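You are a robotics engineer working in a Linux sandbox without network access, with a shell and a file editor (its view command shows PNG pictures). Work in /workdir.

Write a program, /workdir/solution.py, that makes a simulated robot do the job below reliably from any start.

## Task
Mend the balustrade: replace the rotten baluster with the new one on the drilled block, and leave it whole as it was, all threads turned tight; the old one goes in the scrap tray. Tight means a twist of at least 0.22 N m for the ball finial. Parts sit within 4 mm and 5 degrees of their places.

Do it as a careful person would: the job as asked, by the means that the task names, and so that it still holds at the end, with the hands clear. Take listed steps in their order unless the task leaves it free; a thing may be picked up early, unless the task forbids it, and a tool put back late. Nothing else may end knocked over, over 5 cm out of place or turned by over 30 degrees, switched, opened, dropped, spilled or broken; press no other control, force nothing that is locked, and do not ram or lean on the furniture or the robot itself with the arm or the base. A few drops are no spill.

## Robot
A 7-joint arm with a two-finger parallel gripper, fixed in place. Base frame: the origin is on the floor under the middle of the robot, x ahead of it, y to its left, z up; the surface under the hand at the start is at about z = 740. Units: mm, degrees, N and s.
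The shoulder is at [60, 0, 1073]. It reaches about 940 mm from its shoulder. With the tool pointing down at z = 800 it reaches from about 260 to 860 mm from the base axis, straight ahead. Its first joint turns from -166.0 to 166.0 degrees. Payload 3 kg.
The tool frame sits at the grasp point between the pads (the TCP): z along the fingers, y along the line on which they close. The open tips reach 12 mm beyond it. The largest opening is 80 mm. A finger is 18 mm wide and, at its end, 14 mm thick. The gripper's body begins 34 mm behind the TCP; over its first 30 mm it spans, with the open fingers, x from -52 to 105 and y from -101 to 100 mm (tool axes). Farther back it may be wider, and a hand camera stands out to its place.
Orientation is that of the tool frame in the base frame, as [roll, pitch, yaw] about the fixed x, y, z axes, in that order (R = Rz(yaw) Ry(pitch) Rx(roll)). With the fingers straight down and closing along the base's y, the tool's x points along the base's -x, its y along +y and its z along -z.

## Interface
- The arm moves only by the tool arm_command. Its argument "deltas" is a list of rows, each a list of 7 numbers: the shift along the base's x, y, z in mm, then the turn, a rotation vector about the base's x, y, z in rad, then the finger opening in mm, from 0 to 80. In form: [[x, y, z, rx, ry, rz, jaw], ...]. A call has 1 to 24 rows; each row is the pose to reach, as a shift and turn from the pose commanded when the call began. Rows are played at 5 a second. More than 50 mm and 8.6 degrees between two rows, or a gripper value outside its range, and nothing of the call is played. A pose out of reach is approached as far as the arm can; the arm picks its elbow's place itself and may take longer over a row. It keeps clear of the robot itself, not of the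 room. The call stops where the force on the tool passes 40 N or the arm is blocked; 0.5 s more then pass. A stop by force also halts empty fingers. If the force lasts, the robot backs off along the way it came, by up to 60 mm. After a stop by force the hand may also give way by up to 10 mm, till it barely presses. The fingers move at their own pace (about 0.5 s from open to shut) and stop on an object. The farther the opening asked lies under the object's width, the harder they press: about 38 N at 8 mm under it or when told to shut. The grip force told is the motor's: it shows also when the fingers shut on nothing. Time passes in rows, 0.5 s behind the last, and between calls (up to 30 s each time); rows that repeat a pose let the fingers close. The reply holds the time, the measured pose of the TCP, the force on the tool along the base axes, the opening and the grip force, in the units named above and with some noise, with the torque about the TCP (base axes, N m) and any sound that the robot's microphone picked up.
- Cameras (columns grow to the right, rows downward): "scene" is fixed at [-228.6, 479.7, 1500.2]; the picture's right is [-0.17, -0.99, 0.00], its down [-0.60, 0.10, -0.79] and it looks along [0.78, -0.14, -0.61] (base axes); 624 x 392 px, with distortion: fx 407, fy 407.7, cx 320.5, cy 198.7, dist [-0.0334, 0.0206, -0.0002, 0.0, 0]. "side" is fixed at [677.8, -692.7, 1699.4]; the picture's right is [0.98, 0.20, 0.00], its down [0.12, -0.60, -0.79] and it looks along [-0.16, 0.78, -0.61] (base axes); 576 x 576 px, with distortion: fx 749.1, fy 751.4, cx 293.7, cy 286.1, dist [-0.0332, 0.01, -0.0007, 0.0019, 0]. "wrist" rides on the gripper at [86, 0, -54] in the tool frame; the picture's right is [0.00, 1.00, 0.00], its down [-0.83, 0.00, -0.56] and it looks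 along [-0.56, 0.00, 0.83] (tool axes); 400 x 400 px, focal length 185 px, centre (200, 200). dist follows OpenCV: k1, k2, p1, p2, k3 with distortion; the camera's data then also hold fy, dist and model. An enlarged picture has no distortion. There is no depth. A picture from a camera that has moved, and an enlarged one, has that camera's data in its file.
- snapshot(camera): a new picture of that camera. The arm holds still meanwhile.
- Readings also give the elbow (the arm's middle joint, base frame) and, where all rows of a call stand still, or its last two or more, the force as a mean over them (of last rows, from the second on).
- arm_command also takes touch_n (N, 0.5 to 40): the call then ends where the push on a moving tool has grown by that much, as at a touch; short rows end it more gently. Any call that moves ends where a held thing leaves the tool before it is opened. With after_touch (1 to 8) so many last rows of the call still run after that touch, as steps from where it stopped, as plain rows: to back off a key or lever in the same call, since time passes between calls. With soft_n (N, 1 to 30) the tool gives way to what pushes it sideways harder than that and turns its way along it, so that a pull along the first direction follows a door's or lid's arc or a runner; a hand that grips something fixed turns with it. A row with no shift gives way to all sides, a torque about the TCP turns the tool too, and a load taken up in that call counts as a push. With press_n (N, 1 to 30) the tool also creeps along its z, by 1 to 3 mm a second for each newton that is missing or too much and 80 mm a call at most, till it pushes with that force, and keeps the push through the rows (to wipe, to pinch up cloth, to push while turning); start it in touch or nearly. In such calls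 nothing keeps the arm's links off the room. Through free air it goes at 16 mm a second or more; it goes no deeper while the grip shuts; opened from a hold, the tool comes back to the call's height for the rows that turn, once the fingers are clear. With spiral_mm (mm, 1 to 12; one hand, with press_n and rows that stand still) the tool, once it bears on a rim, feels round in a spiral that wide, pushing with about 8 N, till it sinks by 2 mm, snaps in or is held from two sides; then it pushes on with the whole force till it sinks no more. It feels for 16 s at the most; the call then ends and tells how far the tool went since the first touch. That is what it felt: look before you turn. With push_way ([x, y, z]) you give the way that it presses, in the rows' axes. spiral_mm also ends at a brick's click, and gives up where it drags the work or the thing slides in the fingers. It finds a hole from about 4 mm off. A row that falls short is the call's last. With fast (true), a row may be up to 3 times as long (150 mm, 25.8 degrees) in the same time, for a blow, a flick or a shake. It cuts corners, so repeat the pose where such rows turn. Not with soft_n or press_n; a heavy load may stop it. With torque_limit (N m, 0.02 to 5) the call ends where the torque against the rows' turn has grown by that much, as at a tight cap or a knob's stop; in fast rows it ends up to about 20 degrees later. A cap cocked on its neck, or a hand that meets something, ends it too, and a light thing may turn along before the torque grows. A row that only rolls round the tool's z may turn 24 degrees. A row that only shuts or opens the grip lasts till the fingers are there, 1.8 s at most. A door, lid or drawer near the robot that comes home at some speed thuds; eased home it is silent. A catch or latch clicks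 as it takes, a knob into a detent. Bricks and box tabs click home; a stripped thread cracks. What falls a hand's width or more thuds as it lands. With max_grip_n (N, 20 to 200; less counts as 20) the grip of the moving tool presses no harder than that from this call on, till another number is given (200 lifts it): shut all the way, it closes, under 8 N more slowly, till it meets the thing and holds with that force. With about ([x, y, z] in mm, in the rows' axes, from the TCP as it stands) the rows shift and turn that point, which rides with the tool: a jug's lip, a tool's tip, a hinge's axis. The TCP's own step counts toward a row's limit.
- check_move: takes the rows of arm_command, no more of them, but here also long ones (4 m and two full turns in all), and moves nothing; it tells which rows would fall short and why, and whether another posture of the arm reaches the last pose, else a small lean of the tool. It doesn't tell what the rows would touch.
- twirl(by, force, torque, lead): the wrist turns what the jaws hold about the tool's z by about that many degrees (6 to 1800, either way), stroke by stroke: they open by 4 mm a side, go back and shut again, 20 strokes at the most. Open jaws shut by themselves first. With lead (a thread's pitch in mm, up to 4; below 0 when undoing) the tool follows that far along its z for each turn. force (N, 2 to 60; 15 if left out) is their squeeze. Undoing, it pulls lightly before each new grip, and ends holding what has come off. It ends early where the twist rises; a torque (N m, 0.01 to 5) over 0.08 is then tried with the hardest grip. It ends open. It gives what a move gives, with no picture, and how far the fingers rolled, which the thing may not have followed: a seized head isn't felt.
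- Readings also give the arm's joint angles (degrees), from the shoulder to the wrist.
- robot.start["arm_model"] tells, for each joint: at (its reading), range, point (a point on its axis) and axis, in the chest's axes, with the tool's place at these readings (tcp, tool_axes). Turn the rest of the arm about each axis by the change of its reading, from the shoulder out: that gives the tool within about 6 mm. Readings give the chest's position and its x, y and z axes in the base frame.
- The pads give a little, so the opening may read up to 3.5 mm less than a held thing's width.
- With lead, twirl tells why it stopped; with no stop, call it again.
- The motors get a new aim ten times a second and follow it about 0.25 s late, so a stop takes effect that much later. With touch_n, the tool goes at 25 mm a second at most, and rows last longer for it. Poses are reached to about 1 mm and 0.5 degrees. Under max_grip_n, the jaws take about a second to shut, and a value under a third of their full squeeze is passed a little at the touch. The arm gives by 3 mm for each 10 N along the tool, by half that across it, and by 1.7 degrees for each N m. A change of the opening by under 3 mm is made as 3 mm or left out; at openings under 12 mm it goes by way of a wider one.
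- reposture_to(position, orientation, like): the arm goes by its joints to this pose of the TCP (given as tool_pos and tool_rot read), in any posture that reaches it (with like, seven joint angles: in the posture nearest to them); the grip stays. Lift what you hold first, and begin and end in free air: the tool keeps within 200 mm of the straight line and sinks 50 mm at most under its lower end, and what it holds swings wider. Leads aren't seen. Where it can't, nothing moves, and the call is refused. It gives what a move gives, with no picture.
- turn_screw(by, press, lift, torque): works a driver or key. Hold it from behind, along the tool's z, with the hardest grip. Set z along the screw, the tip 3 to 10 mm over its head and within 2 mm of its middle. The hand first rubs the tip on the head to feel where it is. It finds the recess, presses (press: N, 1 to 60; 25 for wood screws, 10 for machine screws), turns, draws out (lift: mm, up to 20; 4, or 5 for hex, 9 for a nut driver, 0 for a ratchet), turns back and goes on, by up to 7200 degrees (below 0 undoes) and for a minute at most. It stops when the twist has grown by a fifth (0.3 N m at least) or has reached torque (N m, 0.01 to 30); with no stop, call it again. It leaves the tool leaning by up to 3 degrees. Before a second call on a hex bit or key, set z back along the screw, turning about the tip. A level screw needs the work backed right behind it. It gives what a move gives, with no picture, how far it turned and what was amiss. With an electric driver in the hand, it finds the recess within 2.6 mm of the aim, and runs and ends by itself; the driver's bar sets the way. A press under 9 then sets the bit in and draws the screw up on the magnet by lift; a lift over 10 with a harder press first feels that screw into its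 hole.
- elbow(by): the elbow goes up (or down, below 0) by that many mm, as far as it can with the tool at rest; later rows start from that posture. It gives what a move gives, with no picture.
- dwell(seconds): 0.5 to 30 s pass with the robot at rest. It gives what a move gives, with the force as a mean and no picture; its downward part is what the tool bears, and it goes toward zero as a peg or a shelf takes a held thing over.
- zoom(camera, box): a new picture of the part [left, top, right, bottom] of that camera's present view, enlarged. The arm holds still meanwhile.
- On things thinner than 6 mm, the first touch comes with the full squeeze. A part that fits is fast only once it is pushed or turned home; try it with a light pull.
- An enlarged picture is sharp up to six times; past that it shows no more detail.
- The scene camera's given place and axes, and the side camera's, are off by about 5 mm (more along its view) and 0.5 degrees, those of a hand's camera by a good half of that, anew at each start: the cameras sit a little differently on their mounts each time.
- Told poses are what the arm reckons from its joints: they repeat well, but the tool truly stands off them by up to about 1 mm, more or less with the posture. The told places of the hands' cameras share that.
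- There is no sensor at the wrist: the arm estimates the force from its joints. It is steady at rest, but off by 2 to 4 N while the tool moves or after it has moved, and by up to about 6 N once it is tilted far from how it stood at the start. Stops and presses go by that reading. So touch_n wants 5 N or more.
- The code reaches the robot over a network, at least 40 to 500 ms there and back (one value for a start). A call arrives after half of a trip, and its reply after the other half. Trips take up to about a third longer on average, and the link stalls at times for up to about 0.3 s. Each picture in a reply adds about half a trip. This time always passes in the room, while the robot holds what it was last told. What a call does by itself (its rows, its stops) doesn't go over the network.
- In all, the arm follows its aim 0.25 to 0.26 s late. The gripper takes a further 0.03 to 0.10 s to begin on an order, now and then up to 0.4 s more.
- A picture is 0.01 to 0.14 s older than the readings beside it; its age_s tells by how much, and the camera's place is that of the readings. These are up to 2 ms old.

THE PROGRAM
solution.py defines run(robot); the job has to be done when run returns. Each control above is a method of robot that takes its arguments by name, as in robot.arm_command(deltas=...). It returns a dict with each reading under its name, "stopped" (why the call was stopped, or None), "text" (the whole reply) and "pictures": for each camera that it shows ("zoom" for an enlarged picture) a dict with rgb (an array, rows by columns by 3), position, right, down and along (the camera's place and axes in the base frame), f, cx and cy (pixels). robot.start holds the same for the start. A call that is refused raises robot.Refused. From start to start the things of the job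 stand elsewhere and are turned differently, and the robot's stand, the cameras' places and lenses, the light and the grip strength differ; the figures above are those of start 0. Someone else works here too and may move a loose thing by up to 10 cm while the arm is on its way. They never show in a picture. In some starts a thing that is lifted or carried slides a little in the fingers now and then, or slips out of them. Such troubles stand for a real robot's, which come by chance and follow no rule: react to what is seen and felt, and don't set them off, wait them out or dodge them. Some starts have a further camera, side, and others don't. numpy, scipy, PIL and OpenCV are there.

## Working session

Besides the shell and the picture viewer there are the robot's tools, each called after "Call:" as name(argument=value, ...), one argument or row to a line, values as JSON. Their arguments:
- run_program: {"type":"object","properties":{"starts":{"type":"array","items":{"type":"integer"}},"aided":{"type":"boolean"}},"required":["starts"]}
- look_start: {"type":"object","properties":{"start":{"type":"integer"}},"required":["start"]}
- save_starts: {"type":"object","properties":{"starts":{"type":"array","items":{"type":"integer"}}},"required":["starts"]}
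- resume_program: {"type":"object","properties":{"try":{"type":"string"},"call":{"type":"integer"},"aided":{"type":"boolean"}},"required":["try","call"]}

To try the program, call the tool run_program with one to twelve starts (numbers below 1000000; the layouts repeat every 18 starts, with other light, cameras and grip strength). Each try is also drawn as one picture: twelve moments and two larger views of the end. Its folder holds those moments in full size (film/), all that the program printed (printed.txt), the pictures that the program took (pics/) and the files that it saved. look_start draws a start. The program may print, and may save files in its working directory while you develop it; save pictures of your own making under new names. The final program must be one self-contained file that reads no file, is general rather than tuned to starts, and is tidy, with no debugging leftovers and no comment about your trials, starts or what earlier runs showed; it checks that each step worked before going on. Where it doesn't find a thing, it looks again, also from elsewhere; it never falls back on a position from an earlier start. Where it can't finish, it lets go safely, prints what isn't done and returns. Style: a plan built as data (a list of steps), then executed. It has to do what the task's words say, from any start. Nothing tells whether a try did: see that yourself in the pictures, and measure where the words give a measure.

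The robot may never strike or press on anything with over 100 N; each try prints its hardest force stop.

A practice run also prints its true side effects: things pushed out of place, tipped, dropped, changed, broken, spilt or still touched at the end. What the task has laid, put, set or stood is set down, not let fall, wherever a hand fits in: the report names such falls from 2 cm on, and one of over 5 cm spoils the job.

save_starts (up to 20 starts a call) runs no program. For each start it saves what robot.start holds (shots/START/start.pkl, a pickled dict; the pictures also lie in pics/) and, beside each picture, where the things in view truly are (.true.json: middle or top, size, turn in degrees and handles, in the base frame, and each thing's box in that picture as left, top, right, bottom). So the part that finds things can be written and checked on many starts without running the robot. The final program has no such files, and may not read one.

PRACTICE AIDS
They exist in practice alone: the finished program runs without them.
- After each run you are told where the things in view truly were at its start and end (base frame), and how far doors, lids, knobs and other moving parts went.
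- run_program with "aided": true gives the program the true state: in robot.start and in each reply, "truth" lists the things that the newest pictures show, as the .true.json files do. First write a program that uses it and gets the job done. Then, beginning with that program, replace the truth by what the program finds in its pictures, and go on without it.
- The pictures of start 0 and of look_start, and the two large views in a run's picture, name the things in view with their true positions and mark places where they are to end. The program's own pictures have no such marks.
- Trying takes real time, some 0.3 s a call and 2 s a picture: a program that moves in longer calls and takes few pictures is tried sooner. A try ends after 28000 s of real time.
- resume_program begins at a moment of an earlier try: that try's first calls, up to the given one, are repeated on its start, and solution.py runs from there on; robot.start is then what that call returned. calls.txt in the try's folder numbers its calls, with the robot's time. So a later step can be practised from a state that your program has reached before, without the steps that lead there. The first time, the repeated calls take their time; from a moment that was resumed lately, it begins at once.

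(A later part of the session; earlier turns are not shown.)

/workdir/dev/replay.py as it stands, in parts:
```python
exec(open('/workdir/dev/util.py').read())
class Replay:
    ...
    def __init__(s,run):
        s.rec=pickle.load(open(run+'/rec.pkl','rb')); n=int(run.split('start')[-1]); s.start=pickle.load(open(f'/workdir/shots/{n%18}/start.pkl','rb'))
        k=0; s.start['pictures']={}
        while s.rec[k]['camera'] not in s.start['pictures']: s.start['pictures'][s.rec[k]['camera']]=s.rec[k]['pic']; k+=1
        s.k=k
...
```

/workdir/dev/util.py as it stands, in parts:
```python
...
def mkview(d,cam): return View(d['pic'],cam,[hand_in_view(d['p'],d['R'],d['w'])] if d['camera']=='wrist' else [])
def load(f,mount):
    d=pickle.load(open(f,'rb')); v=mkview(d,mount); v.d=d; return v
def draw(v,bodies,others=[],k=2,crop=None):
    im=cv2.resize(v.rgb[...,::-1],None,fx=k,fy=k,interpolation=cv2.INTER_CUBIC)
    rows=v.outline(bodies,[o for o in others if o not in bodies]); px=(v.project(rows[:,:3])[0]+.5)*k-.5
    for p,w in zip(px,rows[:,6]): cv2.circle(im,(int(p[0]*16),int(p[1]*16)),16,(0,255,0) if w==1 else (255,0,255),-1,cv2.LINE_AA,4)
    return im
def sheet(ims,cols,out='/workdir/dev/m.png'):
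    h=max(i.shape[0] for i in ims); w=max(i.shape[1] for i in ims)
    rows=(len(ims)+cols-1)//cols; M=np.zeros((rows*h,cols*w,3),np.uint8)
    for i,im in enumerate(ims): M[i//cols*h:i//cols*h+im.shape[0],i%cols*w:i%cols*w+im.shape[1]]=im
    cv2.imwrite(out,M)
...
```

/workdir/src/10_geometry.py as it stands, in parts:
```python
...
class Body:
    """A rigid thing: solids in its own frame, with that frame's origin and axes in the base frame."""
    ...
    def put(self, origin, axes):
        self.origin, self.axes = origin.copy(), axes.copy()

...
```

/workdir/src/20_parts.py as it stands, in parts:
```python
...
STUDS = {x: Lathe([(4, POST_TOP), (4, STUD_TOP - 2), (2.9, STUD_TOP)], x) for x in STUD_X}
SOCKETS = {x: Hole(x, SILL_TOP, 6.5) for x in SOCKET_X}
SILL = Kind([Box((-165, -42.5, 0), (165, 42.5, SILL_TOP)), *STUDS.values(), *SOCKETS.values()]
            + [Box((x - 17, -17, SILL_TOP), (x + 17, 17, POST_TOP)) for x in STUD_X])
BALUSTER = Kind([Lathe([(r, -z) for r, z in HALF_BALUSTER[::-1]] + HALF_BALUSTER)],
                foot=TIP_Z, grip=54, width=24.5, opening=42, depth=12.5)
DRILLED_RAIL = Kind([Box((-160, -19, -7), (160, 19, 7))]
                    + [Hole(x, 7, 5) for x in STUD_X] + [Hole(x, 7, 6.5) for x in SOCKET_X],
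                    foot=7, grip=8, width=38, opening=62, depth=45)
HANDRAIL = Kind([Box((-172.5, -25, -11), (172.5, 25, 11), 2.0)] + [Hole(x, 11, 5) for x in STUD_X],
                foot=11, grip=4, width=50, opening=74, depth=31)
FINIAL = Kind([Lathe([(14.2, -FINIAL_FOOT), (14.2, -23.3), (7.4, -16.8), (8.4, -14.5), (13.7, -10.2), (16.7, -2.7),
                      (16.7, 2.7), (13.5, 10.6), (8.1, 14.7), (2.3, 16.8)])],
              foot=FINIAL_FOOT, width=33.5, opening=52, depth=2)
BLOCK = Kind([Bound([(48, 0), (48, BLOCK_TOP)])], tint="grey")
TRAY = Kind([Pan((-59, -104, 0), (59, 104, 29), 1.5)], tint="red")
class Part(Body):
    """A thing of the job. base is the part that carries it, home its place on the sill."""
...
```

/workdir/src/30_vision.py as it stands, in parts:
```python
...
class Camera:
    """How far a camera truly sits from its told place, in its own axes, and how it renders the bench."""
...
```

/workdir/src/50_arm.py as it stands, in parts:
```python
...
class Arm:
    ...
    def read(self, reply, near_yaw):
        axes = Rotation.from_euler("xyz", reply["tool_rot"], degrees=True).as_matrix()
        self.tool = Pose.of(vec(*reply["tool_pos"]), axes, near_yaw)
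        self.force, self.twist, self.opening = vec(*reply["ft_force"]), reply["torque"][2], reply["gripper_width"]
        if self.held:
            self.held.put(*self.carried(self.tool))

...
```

```bash
cd /workdir; d=$(ls -d runs/*|tail -1); grep -v "   " $d/log.txt | cut -c1-190 | tail -70; tail -8 $d/log.txt | cut -c1-220
```

```text
  0.0 #0 == find the balustrade
  0.0 #0 fit0 search<seek v2 sill 9 0.51 [672.4 329.3 740. ] yaw 132.1 tilt 0.0 d [2.4 9.3 0. ] 
  0.0 #0 fit1 search<seek v2 sill 9 0.32 [634.8 363.9 740. ] yaw 136.0 tilt 0.0 d [-0.2  3.9  0. ] 
  0.0 #0 fit6 search<seek v2 sill 9 0.30 [631.6 364.1 740. ] yaw 137.6 tilt 0.0 d [21.6  4.1  0. ] 
  0.0 #0 fit7 search<seek v2 sill 9 0.30 [600.3 436.3 740. ] yaw 119.5 tilt 0.0 d [-4.7  6.3 -0. ] 
  6.3 #2 fit8 search<seek v3 sill 9 0.38 [663.5 313.  740. ] yaw 140.6 tilt 0.0 d [-6.  10.7  0. ] true [675.0, 327.0, 846.0] -48.0 0
  6.3 #2 fit9 search<seek v3 sill 9 0.38 [655.6 348.9 740. ] yaw 132.4 tilt 0.0 d [-4.9  1.7  0. ] true [675.0, 327.0, 846.0] -48.0 0
  6.3 #2 fit10 search<seek v3 sill 9 0.82 [676.9 326.4 740. ] yaw 132.4 tilt 0.0 d [1.4 3.1 0. ] true [675.0, 327.0, 846.0] -48.0 0
  6.3 #2 fit11 search<seek v3 sill 9 0.37 [626.9 385.4 740. ] yaw 128.4 tilt 0.0 d [ 5.4 -0.8  0. ] true [675.0, 327.0, 846.0] -48.0 0
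 21.4 #8 fit16 find_balustrade<f v6 sill 9 0.86 [675.9 326.1 740. ] yaw 132.3 tilt 0.0 d [-1.  -0.3 -0. ] true [675.0, 327.0, 846.0] -48.0 0
 21.4 #8 == look the bench over
 36.9 #16 fit17 search<seek v10 tray 1 0.79 [323.  533.4 740. ] yaw 135.3 tilt 0.0 d [-2.  -6.6 -0. ] 
 36.9 #16 fit19 search<seek v10 tray 1 0.78 [323.  533.3 740. ] yaw 135.1 tilt 0.0 d [18.  18.3  0. ] 
 36.9 #16 fit20 search<seek v10 tray 1 0.43 [314.7 531.8 740. ] yaw 145.2 tilt 0.0 d [-5.3 -3.2  0. ] 
 36.9 #16 fit22 search<seek v10 tray 1 0.31 [307.5 519.7 740. ] yaw 123.6 tilt 0.0 d [17.5 -0.3  0. ] 
 36.9 #16 fit23 search<seek v10 tray 1 0.28 [279.4 489.2 740. ] yaw 135.1 tilt 0.0 d [-0.6 -5.8  0. ] 
 36.9 #16 fit24 search<seek v10 tray 1 0.40 [329.4 527.5 740. ] yaw 126.9 tilt 0.0 d [-0.6  7.5  0. ] 
 36.9 #16 fit25 search<seek v10 new baluster 2 0.84 [727.9 101.6 829. ] yaw 0.0 tilt 0.0 d [2.9 1.6 0. ] true [727.0, 102.0, 829.0] -20.0 0
 36.9 #16 fit26 search<seek v10 new baluster 2 0.30 [501.1 682.2 829. ] yaw -0.0 tilt 0.0 d [-3.9 -7.8  0. ] true [621.0, 387.0, 841.0] -48.0 0
 36.9 #16 == unscrew the first finial
 48.4 #19 fit27 confirm<locate v11 sill 9 0.91 [675.5 326.2 739.8] yaw 132.3 tilt 0.0 d [-0.4  0.1 -0.2] true [675.0, 327.0, 846.0] -48.0 0
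 48.4 #19 fit28 confirm<locate v11 first finial 1 0.86 [766.4 226.3 971.3] yaw 132.3 tilt 0.1 d [0.1 0.  0.7] true [766.0, 227.0, 965.0] -48.0 0
 53.3 #22 fit29 confirm<reach_for v12 first finial 1 0.93 [766.2 227.9 971.9] yaw 132.3 tilt 0.3 d [-0.2  1.5  0.6] true [766.0, 227.0, 965.0] -48.0 0
163.1 #70 fit30 confirm<check_hold v13 first finial 1 0.96 [402.9 387.2 827.3] yaw 63.6 tilt 1.8 d [ 2.2 -2.5  4.2] true [401.0, 390.0, 820.0] -23.0 0
171.4 #74 == unscrew the second finial
180.1 #77 fit31 confirm<locate v14 sill 8 0.89 [675.7 326.2 739.2] yaw 132.8 tilt 0.0 d [ 0.2  0.  -0.6] true [675.0, 327.0, 846.0] -47.0 0
180.1 #77 fit32 confirm<locate v14 second finial 1 0.84 [583.8 425.1 970.7] yaw 132.8 tilt 0.1 d [-0.2 -0.1  0.6] true [584.0, 426.0, 965.0] -47.0 0
184.9 #80 fit33 confirm<reach_for v15 second finial 1 0.90 [583.5 426.9 971.7] yaw 132.8 tilt 0.3 d [-0.4  1.8  1. ] true [584.0, 426.0, 965.0] -47.0 0
301.8 #129 fit34 confirm<check_hold v16 second finial 1 0.94 [760.2 -69.6 827.4] yaw -152.0 tilt 2.2 d [-0.5  0.8  4. ] true [761.0, -71.0, 820.0] 118.0 0
310.1 #133 == lift the handrail off
315.0 #135 fit35 confirm<locate v17 sill 7 0.91 [675.1 325.8 739.2] yaw 132.8 tilt 0.0 d [-0.6 -0.4 -0.1] true [675.0, 327.0, 846.0] -47.0 0
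315.0 #135 fit36 confirm<locate v17 handrail 1 0.92 [675.1 325.7 930.3] yaw 132.9 tilt 0.1 d [ 0.  -0.1  0.2] true [674.0, 326.0, 931.0] -47.0 0
320.6 #138 fit37 confirm<reach_for v18 handrail 1 0.80 [675.  325.6 930.4] yaw 132.9 tilt 0.0 d [-0.1 -0.1  0.1] true [674.0, 326.0, 931.0] -47.0 0
334.6 #144 fit38 confirm<check_hold v19 handrail 1 0.80 [221.  629.6 805.2] yaw -124.1 tilt 0.2 d [ 1.1 -0.7 -0.3] true [220.0, 629.0, 806.0] 56.0 0
343.1 #148 == lift the drilled rail off
348.9 #150 fit39 confirm<locate v20 sill 6 0.91 [675.1 326.2 739.2] yaw 132.8 tilt 0.0 d [-0.1  0.4  0.1] true [675.0, 327.0, 846.0] -47.0 0
348.9 #150 fit40 confirm<locate v20 drilled rail 1 0.94 [674.9 326.  912.1] yaw 132.8 tilt 0.1 d [-0.2 -0.2 -0.1] true [675.0, 327.0, 913.0] -47.0 0
354.5 #153 fit41 confirm<reach_for v21 drilled rail 1 0.91 [674.7 325.6 912.5] yaw 132.8 tilt 0.2 d [-0.1 -0.4  0.3] true [675.0, 327.0, 913.0] -47.0 0
366.0 #158 fit42 confirm<check_hold v22 drilled rail 1 0.96 [539.2 190.8 802. ] yaw 121.7 tilt 0.3 d [-0.2 -0.5  0.2] true [539.0, 192.0, 802.0] -58.0 0
374.4 #162 == find the rotten baluster
378.8 #164 fit43 confirm<locate v23 sill 5 0.86 [675.4 326.3 739.5] yaw 132.9 tilt 0.0 d [0.4 0.1 0.3] true [675.0, 327.0, 846.0] -47.0 0
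378.8 #165 == lay the rotten baluster in the tray
382.5 #167 fit44 confirm<locate v25 sill 5 0.93 [675.4 326.2 739.1] yaw 132.8 tilt 0.0 d [-0.  -0.  -0.4] true [675.0, 327.0, 846.0] -47.0 0
382.5 #167 fit45 confirm<locate v25 rotten baluster 1 0.85 [657. 346. 840.] yaw 132.8 tilt 0.1 d [-0.1 -0.1 -0.1] true [657.0, 347.0, 841.0] -47.0 0
387.3 #170 fit46 confirm<reach_for v26 rotten baluster 1 0.95 [657.2 346.2 839.6] yaw 132.8 tilt 0.1 d [ 0.3  0.3 -0.4] true [657.0, 347.0, 841.0] -47.0 0
397.3 #175 fit47 confirm<locate v27 tray 1 0.84 [322.3 536.6 738.3] yaw 135.3 tilt 0.0 d [-0.7  3.2 -1.7] true [324.0, 536.0, 755.0] -45.0 0
402.8 #178 fit49 confirm<locate v29 tray 1 0.91 [324.7 538.  738.3] yaw 135.1 tilt 0.0 d [2.4 1.4 0. ] true [324.0, 536.0, 755.0] -45.0 0
402.8 #179 fit50 confirm<check_hold v30 rotten baluster 1 0.94 [295.4 507.6 853.1] yaw 164.6 tilt 29.2 d [-0.6 -1.2 -3.7] true [295.0, 508.0, 854.0] -15.0 29
414.4 #182 !! lay the rotten baluster in the tray: the rotten baluster slipped out
414.4 #182 !! Not done: lay the rotten baluster in the tray; put the new baluster in; put the drilled rail back; put the handrail back; screw the second finial tight; screw the first finial 
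402.8 #177    travel<lay_in_tray<scrap 15  [315.2 528.9 903.6] F [1.3 0.7 0.3] Tz -0.02 w 23.5  
402.8 #178 fit49 confirm<locate v29 tray 1 0.91 [324.7 538.  738.3] yaw 135.1 tilt 0.0 d [2.4 1.4 0. ] true [324.0, 536.0, 755.0] -45.0 0
402.8 #179 fit50 confirm<check_hold v30 rotten baluster 1 0.94 [295.4 507.6 853.1] yaw 164.6 tilt 29.2 d [-0.6 -1.2 -3.7] true [295.0, 508.0, 854.0] -15.0 29
406.6 #180    lay_in_tray<scrap<f 4 {'touch_n': 10} [319.1 531.8 868. ] F [0.9 1.9 0.2] Tz -0.07 w 23.5  
408.3 #181    lay_in_tray<scrap<f 1 {'max_grip_n': 20} [319.1 531.6 868.6] F [1.4 2.  0.2] Tz -0.09 w 23.8  
414.4 #182    scrap<f<run 12 {'touch_n': 14} [365.2 579.  780.5] F [1.2 3.  9.2] Tz -0.22 w 15.4 stopped in row 12: the force on the tool changed by as much as was asked; the commanded po 
414.4 #182 !! lay the rotten baluster in the tray: the rotten baluster slipped out
414.4 #182 !! Not done: lay the rotten baluster in the tray; put the new baluster in; put the drilled rail back; put the handrail back; screw the second finial tight; screw the first finial tight; check the balustrade; s
```

```bash
cd /workdir; cat > dev/vf.py <<'E'
"""vf.py run size cols fitnumbers/vN... : overlays of fits"""
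exec(open('/workdir/dev/util.py').read())
run=sys.argv[1]; run=run if '/' in run else glob.glob(f'/workdir/runs/{run}*')[0]
rec=pickle.load(open(run+'/rec.pkl','rb')); fits=pickle.load(open(run+'/fits.pkl','rb'))
def mk(n,o,a,g=None):
    K=dict(sill=SILL,tray=TRAY,block=BLOCK,baluster=BALUSTER,rail=DRILLED_RAIL,handrail=HANDRAIL,finial=FINIAL)
    if n=='guides': return Body(n,[{**STUDS,**SOCKETS}[x] for x in g],o,a)
    p=Part(n,K[n.split()[-1]]); p.put(o,a); return p
def getfit(k,after=True):
    f=fits[k]; c=Camera(); c.shift,c.rotation,c.bench_colour=f['cam']
    vs=[mkview(rec[n],c) for n in f['views']]
    B=[mk(b[0],*(p if after else b[1:]),f['guides']) for b,p in zip(f['bodies'],f['after'])]; O=[mk(*b) for b in f['others']]
    return vs,B,O,f
if sys.argv[0].endswith('vf.py'):
    sz=int(sys.argv[2]); ims=[]
    for a in sys.argv[4:]:
        if a[0]=='v': im=cv2.resize(rec[int(a[1:])]['pic']['rgb'][...,::-1],(sz,sz),interpolation=cv2.INTER_CUBIC)
        else:
            vs,B,O,f=getfit(int(a)); im=draw(vs[-1],B,O,k=sz/400); a+=' %s %.2f'%(B[0].name,f['share'])
        cv2.putText(im,a,(3,14),0,.5,(0,255,255),1); ims.append(im)
    sheet(ims,int(sys.argv[3]))
E
python3 dev/vf.py 014 500 4 28 29 30 33 34 46 49 50; sed -n '/unscrew the first/,/unscrew the second/p' runs/014_start0/log.txt | cut -c1-170 | sed -n '1,22p;48,70p'; tail -3 runs/014_start0/calls.txt
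```

```text
 36.9 #16 == unscrew the first finial
 47.1 #17    travel<reach_for<unscrew 24  [ 746.5  252.6 1045.4] F [ 0.1  1.1 -0.1] Tz -0.14 w 51.9  
 48.4 #18    travel<reach_for<unscrew 2  [ 767.2  225.9 1036.1] F [ 0.3  1.2 -0.1] Tz 0.08 w 51.9  
 48.4 #19 fit27 confirm<locate v11 sill 9 0.91 [675.5 326.2 739.8] yaw 132.3 tilt 0.0 d [-0.4  0.1 -0.2] true [675.0, 327.0, 846.0] -48.0 0
 48.4 #19 fit28 confirm<locate v11 first finial 1 0.86 [766.4 226.3 971.3] yaw 132.3 tilt 0.1 d [0.1 0.  0.7] true [766.0, 227.0, 965.0] -48.0 0
 50.6 #20    travel<reach_for<unscrew 2  [ 766.7  226.2 1013.6] F [ 0.9  0.3 -0.5] Tz -0.32 w 51.9  
 53.3 #21    reach_for<unscrew<take_off_finial 5 {'touch_n': 8} [766.9 226.4 971.2] F [ 0.6  1.1 -0.6] Tz 0.08 w 51.9  
 53.3 #22 fit29 confirm<reach_for v12 first finial 1 0.93 [766.2 227.9 971.9] yaw 132.3 tilt 0.3 d [-0.2  1.5  0.6] true [766.0, 227.0, 965.0] -48.0 0
 55.2 #23    move<reach_for<unscrew 1  [766.2 227.9 971.7] F [ 0.3  1.3 -0.2] Tz 0.01 w 51.9  
 56.6 #24    shut_on<unscrew<take_off_finial 1 {'max_grip_n': 200} [765.9 227.6 971.8] F [-1.8  0.1 -0.2] Tz -0.21 w 32.2  
 60.4 #25    unscrew<take_off_finial<f 14  [766.8 227.6 972.9] F [ 0.1 -1.5  0.1] Tz -0.21 w 32.2  
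 61.7 #26    unscrew<take_off_finial<f 1  [766.7 228.  972.9] F [-0.1  0.3 -0.1] Tz -0.22 w 52.2  
 65.5 #27    unscrew<take_off_finial<f 14  [766.7 228.9 972.7] F [ 0.5  0.8 -1.6] Tz 0.03 w 52.2  
 66.9 #28    shut_on<unscrew<take_off_finial 1  [766.1 227.8 973. ] F [-1.6 -0.4 -1.5] Tz -0.08 w 32.5  
 70.6 #29    unscrew<take_off_finial<f 14  [767.2 227.4 973.8] F [ 3.1 -2.3  1.6] Tz -0.3 w 32.5  
 71.9 #30    unscrew<take_off_finial<f 1  [765.9 227.7 974.3] F [0.4 0.3 1.2] Tz -0.15 w 51.6  
 75.8 #31    unscrew<take_off_finial<f 14  [766.7 228.  974.3] F [0.6 1.6 0.1] Tz -0.09 w 51.6  
 77.2 #32    shut_on<unscrew<take_off_finial 1  [766.6 227.6 974. ] F [-0.7  1.2  0.2] Tz -0.02 w 31.9  
 81.0 #33    unscrew<take_off_finial<f 14  [766.9 227.2 975. ] F [ 4.8 -0.5  0. ] Tz -0.04 w 31.9  
 82.3 #34    unscrew<take_off_finial<f 1  [766.6 228.6 975.1] F [ 2.4  1.3 -0.4] Tz -0.11 w 51.9  
 86.0 #35    unscrew<take_off_finial<f 14  [766.5 227.8 975.3] F [-0.1  1.7  0.7] Tz -0.11 w 51.9  
 87.4 #36    shut_on<unscrew<take_off_finial 1  [766.3 227.7 975.3] F [-1.9  0.2  0.3] Tz -0.06 w 32.5  
142.7 #62    unscrew<take_off_finial<f 1  [766.6 227.8 977.8] F [ 0.5  0.2 -0.6] Tz -0.05 w 51.6  
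146.5 #63    unscrew<take_off_finial<f 14  [766.1 227.6 978.3] F [ 0.8  0.9 -0.2] Tz -0.18 w 51.6  
147.9 #64    shut_on<unscrew<take_off_finial 1  [766.4 227.6 978.6] F [ 1.1  1.1 -0.1] Tz -0.16 w 31.9  
151.6 #65    unscrew<take_off_finial<f 14  [766.6 227.7 978.7] F [-0.4 -0.3  1.8] Tz -0.15 w 31.9  
152.8 #66    move<comes_away<unscrew 1  [766.4 227.8 980.7] F [-0.5 -0.2  0. ] Tz -0.25 w 31.9  
154.3 #67    lift<unscrew<take_off_finial 2 {'touch_n': 14} [766.3 228.1 996.1] F [-0.1 -0.2  0. ] Tz -0.26 w 31.9  
162.0 #68    travel<set_down<take_off_finial 24  [400.3 390.6 845.9] F [-0.1  0.6 -0.6] Tz -0.14 w 31.9  
163.1 #69    travel<set_down<take_off_finial 1  [400.8 389.6 825.7] F [ 0.6  1.3 -0.2] Tz -0.07 w 31.9  
163.1 #70 fit30 confirm<check_hold v13 first finial 1 0.96 [402.9 387.2 827.3] yaw 63.6 tilt 1.8 d [ 2.2 -2.5  4.2] true [401.0, 390.0, 820.0] -23.0 0
165.0 #71    move<set_down<take_off_finial 1  [397.9 392.8 817.9] F [ 0.9  0.4 -0.6] Tz -0.08 w 31.9  
168.3 #72    set_down<take_off_finial<f 6 {'touch_n': 6} [398.  392.7 769.1] F [-0.1 -1.4  3.2] Tz -0.02 w 31.9 stopped in row 6: the force on the tool changed by as much
169.7 #73    let_go<release<set_down 1  [398.  392.8 769.2] F [ 0.8 -0.1 -0.1] Tz 0.0 w 51.9  
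171.4 #74    move<release<set_down 4  [399.5 391.8 813.9] F [ 1.6 -0.4 -0.5] Tz -0.17 w 51.9  
171.4 #74 == unscrew the second finial
180 406.6 s arm_command
181 408.3 s arm_command
182 414.4 s arm_command
```

View /workdir/dev/m.png

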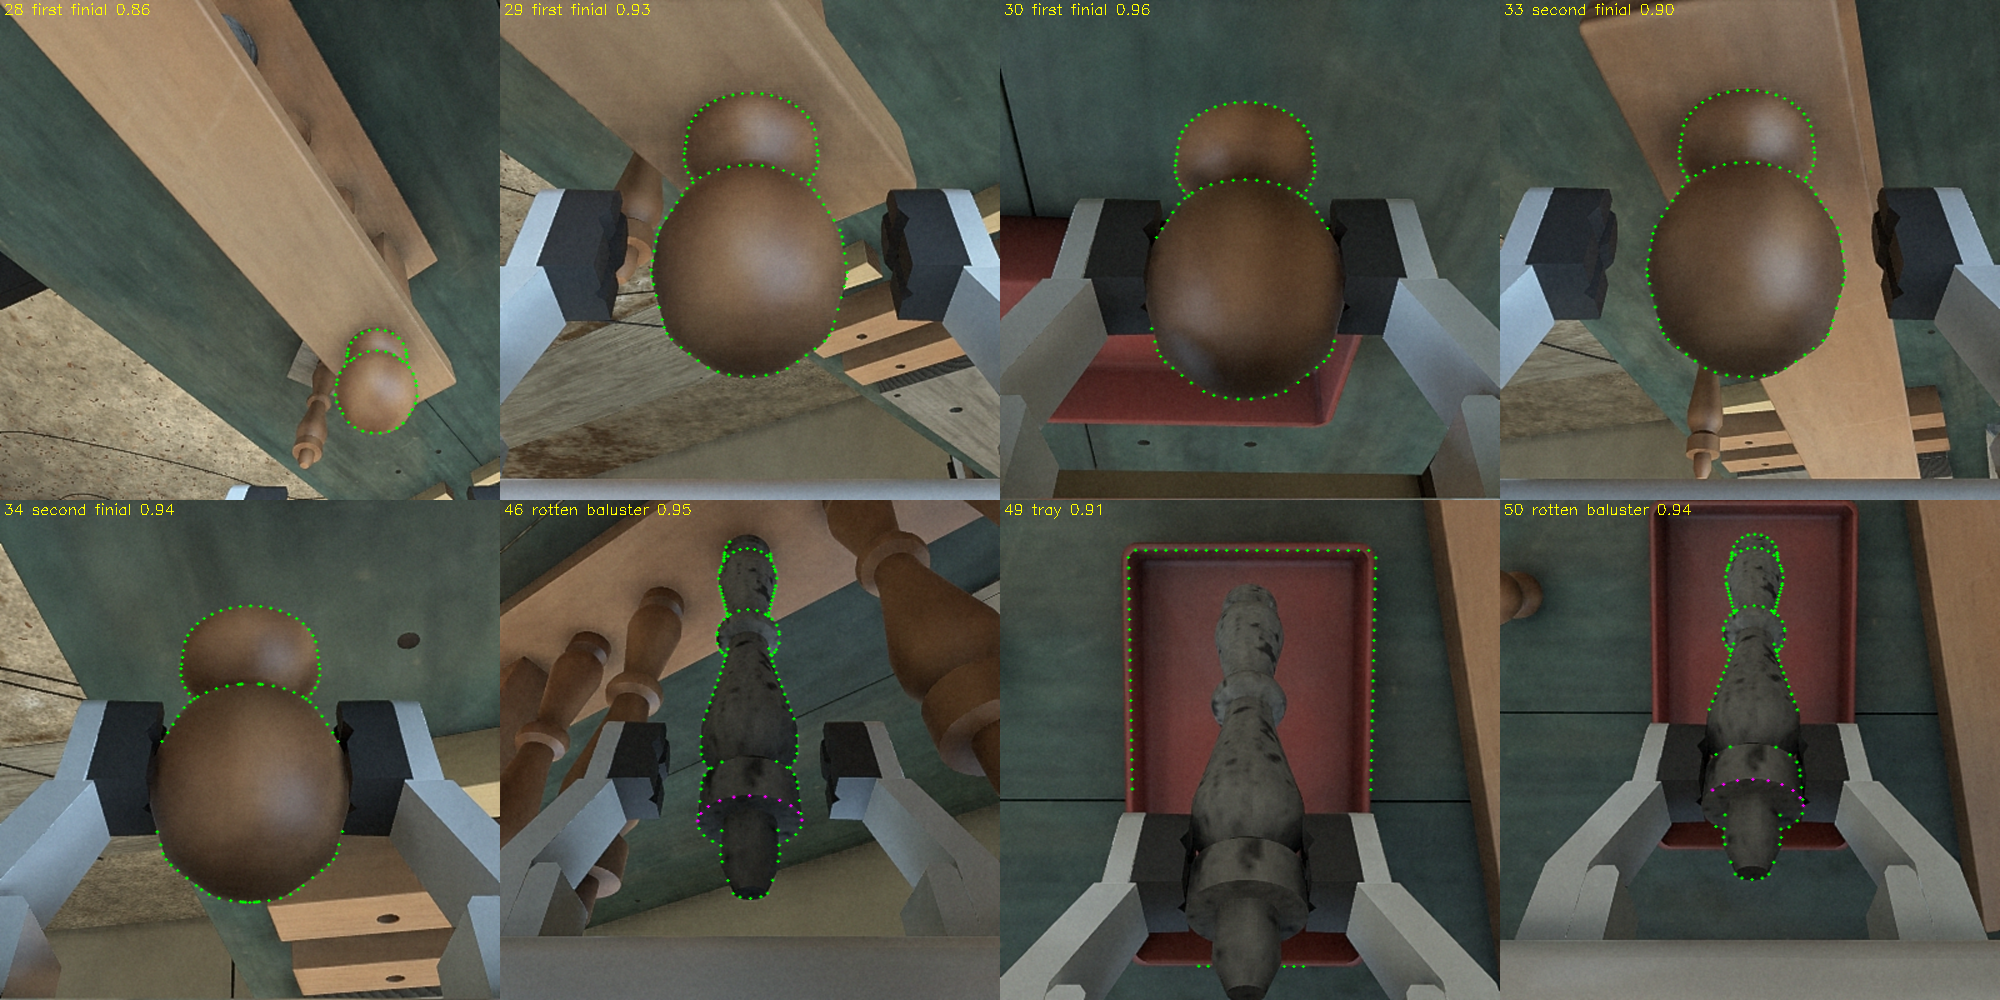

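```bash
cd /workdir && ls && ls src dev && wc -l src/* && cat src/10_geometry.py src/20_parts.py
```

```text
dev
pics
runs
shots
solution.py
src
start0
dev:
base.py
c1.py
col.py
col2.py
debug.py
e1.py
e2.py
e3.py
e4.py
e5.py
e6.py
e7.py
e8.py
g1.py
g2.py
g2.txt
m.png
mk.sh
mont.py
p1.py
r1.py
r2.py
replay.py
s1.py
s2.py
sc0.png
sc1.png
sc2.png
t1.py
top.py
util.py
vf.py
vm.py
wr.png

src:
10_geometry.py
20_parts.py
30_vision.py
40_search.py
50_arm.py
60_job.py
70_skills.py
90_plan.py
  252 src/10_geometry.py
   68 src/20_parts.py
  204 src/30_vision.py
  103 src/40_search.py
  208 src/50_arm.py
  178 src/60_job.py
  341 src/70_skills.py
  118 src/90_plan.py
 1472 total
import math

import cv2
import numpy as np
from scipy import ndimage
from scipy.spatial import cKDTree
from scipy.spatial.transform import Rotation

# ---------------------------------------------------------------- geometry

UP = np.array([0.0, 0.0, 1.0])
TOOL_DOWN = np.diag([-1.0, 1.0, -1.0])
SHOULDER = np.array([60.0, 0.0, 1073.0])
BENCH_Z = 740.0


def vec(*xyz):
    return np.array(xyz, float)


def unit(v):
    return v / max(np.linalg.norm(v), 1e-9)


def wrap(angle, middle=0.0, period=360.0):
    return (angle - middle + period / 2) % period - period / 2 + middle


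def heading(angle):
    return vec(math.cos(math.radians(angle)), math.sin(math.radians(angle)), 0)


def bearing(v):
    return math.degrees(math.atan2(v[1], v[0]))


def azimuth(point):
    return bearing(point - SHOULDER)


def around_robot(side, radius, z=BENCH_Z):
    return SHOULDER * [1, 1, 0] + radius * heading(side) + z * UP


def turn(rotvec):
    return Rotation.from_rotvec(rotvec).as_matrix()


def yawed(angle):
    return turn(UP * math.radians(angle))


def swing(a, b):
    """The smallest rotation that takes direction a to direction b."""
    axis = np.cross(a, b)
    return turn(unit(axis) * math.atan2(np.linalg.norm(axis), a @ b))


def angle_between(a, b):
    return math.degrees(math.atan2(np.linalg.norm(np.cross(a, b)), a @ b))


class Box:
    """A block with rounded edges."""

    def __init__(self, low, high, rounding=0.5):
        self.low, self.high, self.rounding = vec(*low), vec(*high), rounding

    def edges(self, eye, spacing):
        middle, half = (self.low + self.high) / 2, (self.high - self.low) / 2
        core = half - self.rounding
        eye, axes, found = eye - middle, np.eye(3), []
        for k in range(3):
            i, j = (k + 1) % 3, (k + 2) % 3
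            count = max(2, int(2 * half[k] / spacing))
            run = np.outer(np.linspace(-1, 1, count) * max(core[k] - 2, 0), axes[k])
            for si in (-1, 1):
                for sj in (-1, 1):
                    facing = int(si * eye[i] > half[i]) + int(sj * eye[j] > half[j])
                    if facing == 0:
                        continue
                    corner = si * core[i] * axes[i] + sj * core[j] * axes[j]
                    out = unit(si * axes[i] + sj * axes[j])
                    if facing == 1:
                        normal = unit(np.cross(axes[k], eye - corner))
                        out = normal * np.sign(normal @ out)
                    weight = 1.0 if facing == 1 else 0.5 / max(1.0, self.rounding)
                    found.append(edge_rows(middle + corner + self.rounding * out + run, axes[k], weight))
        return found

    def blocks(self, points, eye):
        inset = 0.3 + 0.35 * self.rounding
        ray = eye - points
        ray[np.abs(ray) < 1e-9] = 1e-9
        a, b = (self.low + inset - points) / ray, (self.high - inset - points) / ray
        enter, leave = np.minimum(a, b).max(1), np.maximum(a, b).min(1)
        return (leave > np.maximum(enter, 0)) & (enter < 1)

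    def distance(self, points):
        """How far points lie outside the block; below zero inside it."""
        out = np.maximum(self.low - points, points - self.high)
        return np.linalg.norm(np.maximum(out, 0), axis=1) + np.minimum(out.max(1), 0)

    def fill(self, spacing):
        lines = [np.linspace(a, b, int((b - a) / spacing) + 2) for a, b in zip(self.low, self.high)]
        return np.stack(np.meshgrid(*lines), -1).reshape(-1, 3)


class Pan(Box):
    """A shallow open box; it hides nothing that lies in it."""

    def blocks(self, points, eye):
        return np.zeros(len(points), bool)


class Lathe:
    """A turned solid about an upright axis; the profile lists (radius, height) from the foot up."""

    def __init__(self, profile, x=0.0):
        self.profile, self.origin = np.array(profile, float), vec(x, 0, 0)

    def edges(self, eye, spacing):
        eye = eye - self.origin
        rho, towards = math.hypot(eye[0], eye[1]) + 1e-9, math.atan2(eye[1], eye[0])
        rings = np.vstack([[0, self.profile[0, 1]], self.profile, [0, self.profile[-1, 1]]])
        steps = np.diff(rings, axis=0)
        lengths = np.linalg.norm(steps, axis=1)
        normals = np.c_[steps[:, 1], -steps[:, 0]] / lengths[:, None]
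        found = []
        for (r, z), (dr, dz), (nr, nz), length in zip(rings, steps, normals, lengths):
            cosine = (r - nz * (eye[2] - z) / nr) / rho if nr > 1e-6 else 2
            if abs(cosine) < 1:
                count = max(1, round(length / spacing))
                s = (np.arange(count) + 0.5) / count
                for phi in (towards + math.acos(cosine), towards - math.acos(cosine)):
                    out = vec(math.cos(phi), math.sin(phi), 0)
                    points = np.outer(r + s * dr, out) + np.outer(z + s * dz, UP)
                    found.append(edge_rows(self.origin + points, unit(dr * out + dz * UP), 1.0))
        for (r, z), below, above in zip(rings[1:-1], normals, normals[1:]):
            if below[0] * above[1] - below[1] * above[0] <= 0:
                continue
            phi = np.linspace(0, 2 * math.pi, max(10, int(2 * math.pi * r / spacing)), endpoint=False)
            seen = sum((n[0] * (rho * np.cos(phi) - r) + n[1] * (eye[2] - z) > 0) * 1 for n in (below, above))
            weight = np.where(seen == 1, 1.0, np.where((seen == 2) & (below @ above < 0.4), 0.5, 0.0))
            found.append(circle_rows(self.origin + z * UP, r, phi + towards, weight)[weight > 0])
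        return found

    def blocks(self, points, eye):
        start, ray = points - self.origin, eye - points
        a = (ray[:, :2] ** 2).sum(1) + 1e-9
        b = (ray[:, :2] * start[:, :2]).sum(1)
        root = b * b - a * ((start[:, :2] ** 2).sum(1) - self.profile[:, 0].max() ** 2)
        hit = np.zeros(len(points), bool)
        near = np.flatnonzero(root > 0)
        ends = np.clip((-b[near, None] + np.sqrt(root[near, None]) * [-1, 1]) / a[near, None], 0, 1)
        s = ends[:, :1] + np.diff(ends) * np.linspace(0, 1, 24)
        path = start[near, None] + s[..., None] * ray[near, None]
        radius = np.interp(path[..., 2], self.profile[:, 1], self.profile[:, 0], left=0, right=0)
        inside = (path[..., 2] > self.profile[0, 1] + 0.2) & (path[..., 2] < self.profile[-1, 1] - 0.2)
        hit[near] = (inside & (np.hypot(path[..., 0], path[..., 1]) < radius - 0.3)).any(1)
        return hit

    def fill(self, spacing):
        heights = np.linspace(self.profile[0, 1], self.profile[-1, 1], int(np.ptp(self.profile[:, 1]) / spacing) + 2)
        radii = np.interp(heights, self.profile[:, 1], self.profile[:, 0])
        ring = np.array([heading(a) for a in range(0, 360, 45)] + [vec(0, 0, 0)])
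        return self.origin + np.concatenate([r * ring + z * UP for r, z in zip(radii, heights)])


class Bound(Lathe):
    """A rough hull of a thing whose outline is not used."""

    def edges(self, eye, spacing):
        return []


class Hole:
    """The mouth of a drilled hole in a face that looks up (side 1) or down (side -1)."""

    def __init__(self, x, z, radius, side=1):
        self.centre, self.radius, self.side = vec(x, 0, z), radius, side

    def edges(self, eye, spacing):
        if (eye[2] - self.centre[2]) * self.side <= 0:
            return []
        return [circle_rows(self.centre, self.radius, np.linspace(0, 2 * math.pi, 20, endpoint=False), 1.0)]

    def blocks(self, points, eye):
        return np.zeros(len(points), bool)

    def fill(self, spacing):
        return self.centre[None]


def edge_rows(points, tangents, weights):
    """Edge samples as rows of point, tangent and weight."""
    rows = np.empty((len(points), 7))
    rows[:, :3], rows[:, 3:6], rows[:, 6] = points, tangents, weights
    return rows


def circle_rows(centre, radius, phi, weights):
    c, s = np.cos(phi), np.sin(phi)
    return edge_rows(centre + radius * np.c_[c, s, 0 * c], np.c_[-s, c, 0 * c], weights)


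class Body:
    """A rigid thing: solids in its own frame, with that frame's origin and axes in the base frame."""

    def __init__(self, name, solids, origin=(0, 0, 0), axes=None, tint="wood"):
        self.name, self.solids, self.tint = name, solids, tint
        self.origin, self.axes = vec(*origin), np.eye(3) if axes is None else axes

    def at(self, origin, axes):
        return Body(self.name, self.solids, origin, axes, self.tint)

    def world(self, local):
        return self.origin + np.asarray(local, float) @ self.axes.T

    def local(self, world):
        return (world - self.origin) @ self.axes

    def pose(self):
        return self.origin.copy(), self.axes.copy()

    def put(self, origin, axes):
        self.origin, self.axes = origin.copy(), axes.copy()

    def yaw(self):
        return bearing(self.axes[:, 0])

    def tilt(self):
        return angle_between(self.axes[:, 2], UP)

    def edges(self, eye, spacing):
        eye = self.local(eye)
        rows = np.vstack([np.zeros((0, 7))] + [e for s in self.solids for e in s.edges(eye, spacing)])
        return edge_rows(self.world(rows[:, :3]), rows[:, 3:6] @ self.axes.T, rows[:, 6])

    def blocks(self, points, eye):
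        points, eye = self.local(points), self.local(eye)
        return np.any([s.blocks(points, eye) for s in self.solids], axis=0)

    def fill(self, spacing):
        return self.world(np.vstack([s.fill(spacing) for s in self.solids]))


def move_together(bodies, pivot, shift, rotation):
    for body in bodies:
        body.put(pivot + shift + rotation @ (body.origin - pivot), rotation @ body.axes)


# ---------------------------------------------------------------- the parts (mm)

STUD_X = (-135.0, 135.0)
SOCKET_X = (-81.0, -27.0, 27.0, 81.0)
SILL_TOP, POST_TOP, STUD_TOP = 36.0, 166.0, 211.0
SHOULDER_Z, TIP_Z = 65.0, 77.5          # a baluster's shoulders and tenon tips, from its middle
FINIAL_FOOT = 28.8                      # from the middle of the ball down to the finial's foot
THREAD_PITCH, THREAD_DEPTH = 1.25, 7.5
BLOCK_TOP, TRAY_FLOOR = 24.0, 4.0

HALF_BALUSTER = [(11.2, 1.2), (10.5, 2.6), (7, 6.4), (8.2, 16), (13, 41), (12.3, 47.4), (8.2, 53.2), (11.4, 56.2),
                 (11.4, SHOULDER_Z), (6.1, SHOULDER_Z + 0.01), (6.1, 71), (5.4, 73.5), (3.5, TIP_Z)]


class Kind:
    """A sort of part: its solids, and how it is gripped.

    foot: from its origin down to where it stands; grip: from its origin up to the grip;
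    width: between the pads; opening: of the fingers on their way to it; depth: of its seat.
    """

    def __init__(self, solids, tint="wood", foot=0.0, grip=0.0, width=0.0, opening=0.0, depth=0.0):
        self.solids, self.tint = solids, tint
        self.foot, self.grip, self.width, self.opening, self.depth = foot, grip, width, opening, depth
        self.round = isinstance(solids[0], Lathe)
        points = np.vstack([solid.fill(5) for solid in solids])
        self.hull = Box(points.min(0), points.max(0))


STUDS = {x: Lathe([(4, POST_TOP), (4, STUD_TOP - 2), (2.9, STUD_TOP)], x) for x in STUD_X}
SOCKETS = {x: Hole(x, SILL_TOP, 6.5) for x in SOCKET_X}
SILL = Kind([Box((-165, -42.5, 0), (165, 42.5, SILL_TOP)), *STUDS.values(), *SOCKETS.values()]
            + [Box((x - 17, -17, SILL_TOP), (x + 17, 17, POST_TOP)) for x in STUD_X])
BALUSTER = Kind([Lathe([(r, -z) for r, z in HALF_BALUSTER[::-1]] + HALF_BALUSTER)],
                foot=TIP_Z, grip=54, width=24.5, opening=42, depth=12.5)
DRILLED_RAIL = Kind([Box((-160, -19, -7), (160, 19, 7))]
                    + [Hole(x, 7, 5) for x in STUD_X] + [Hole(x, 7, 6.5) for x in SOCKET_X],
                    foot=7, grip=8, width=38, opening=62, depth=45)
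HANDRAIL = Kind([Box((-172.5, -25, -11), (172.5, 25, 11), 2.0)] + [Hole(x, 11, 5) for x in STUD_X],
                foot=11, grip=4, width=50, opening=74, depth=31)
FINIAL = Kind([Lathe([(14.2, -FINIAL_FOOT), (14.2, -23.3), (7.4, -16.8), (8.4, -14.5), (13.7, -10.2), (16.7, -2.7),
                      (16.7, 2.7), (13.5, 10.6), (8.1, 14.7), (2.3, 16.8)])],
              foot=FINIAL_FOOT, width=33.5, opening=52, depth=2)
BLOCK = Kind([Bound([(48, 0), (48, BLOCK_TOP)])], tint="grey")
TRAY = Kind([Pan((-59, -104, 0), (59, 104, 29), 1.5)], tint="red")


class Part(Body):
    """A thing of the job. base is the part that carries it, home its place on the sill."""

    def __init__(self, name, kind, home=None):
        super().__init__(name, kind.solids, tint=kind.tint)
        self.kind, self.home, self.base = kind, home, None

    def set_on(self, base, place):
        self.base = base
        self.put(base.world(place), base.axes)

    def grip_point(self):
        return self.world(self.kind.grip * UP)

    def guides(self):
        """The studs or the socket that the part goes onto."""
        if not self.kind.round:
            return list(STUDS.values())
        return [{**STUDS, **SOCKETS}[self.home[0]]]
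```

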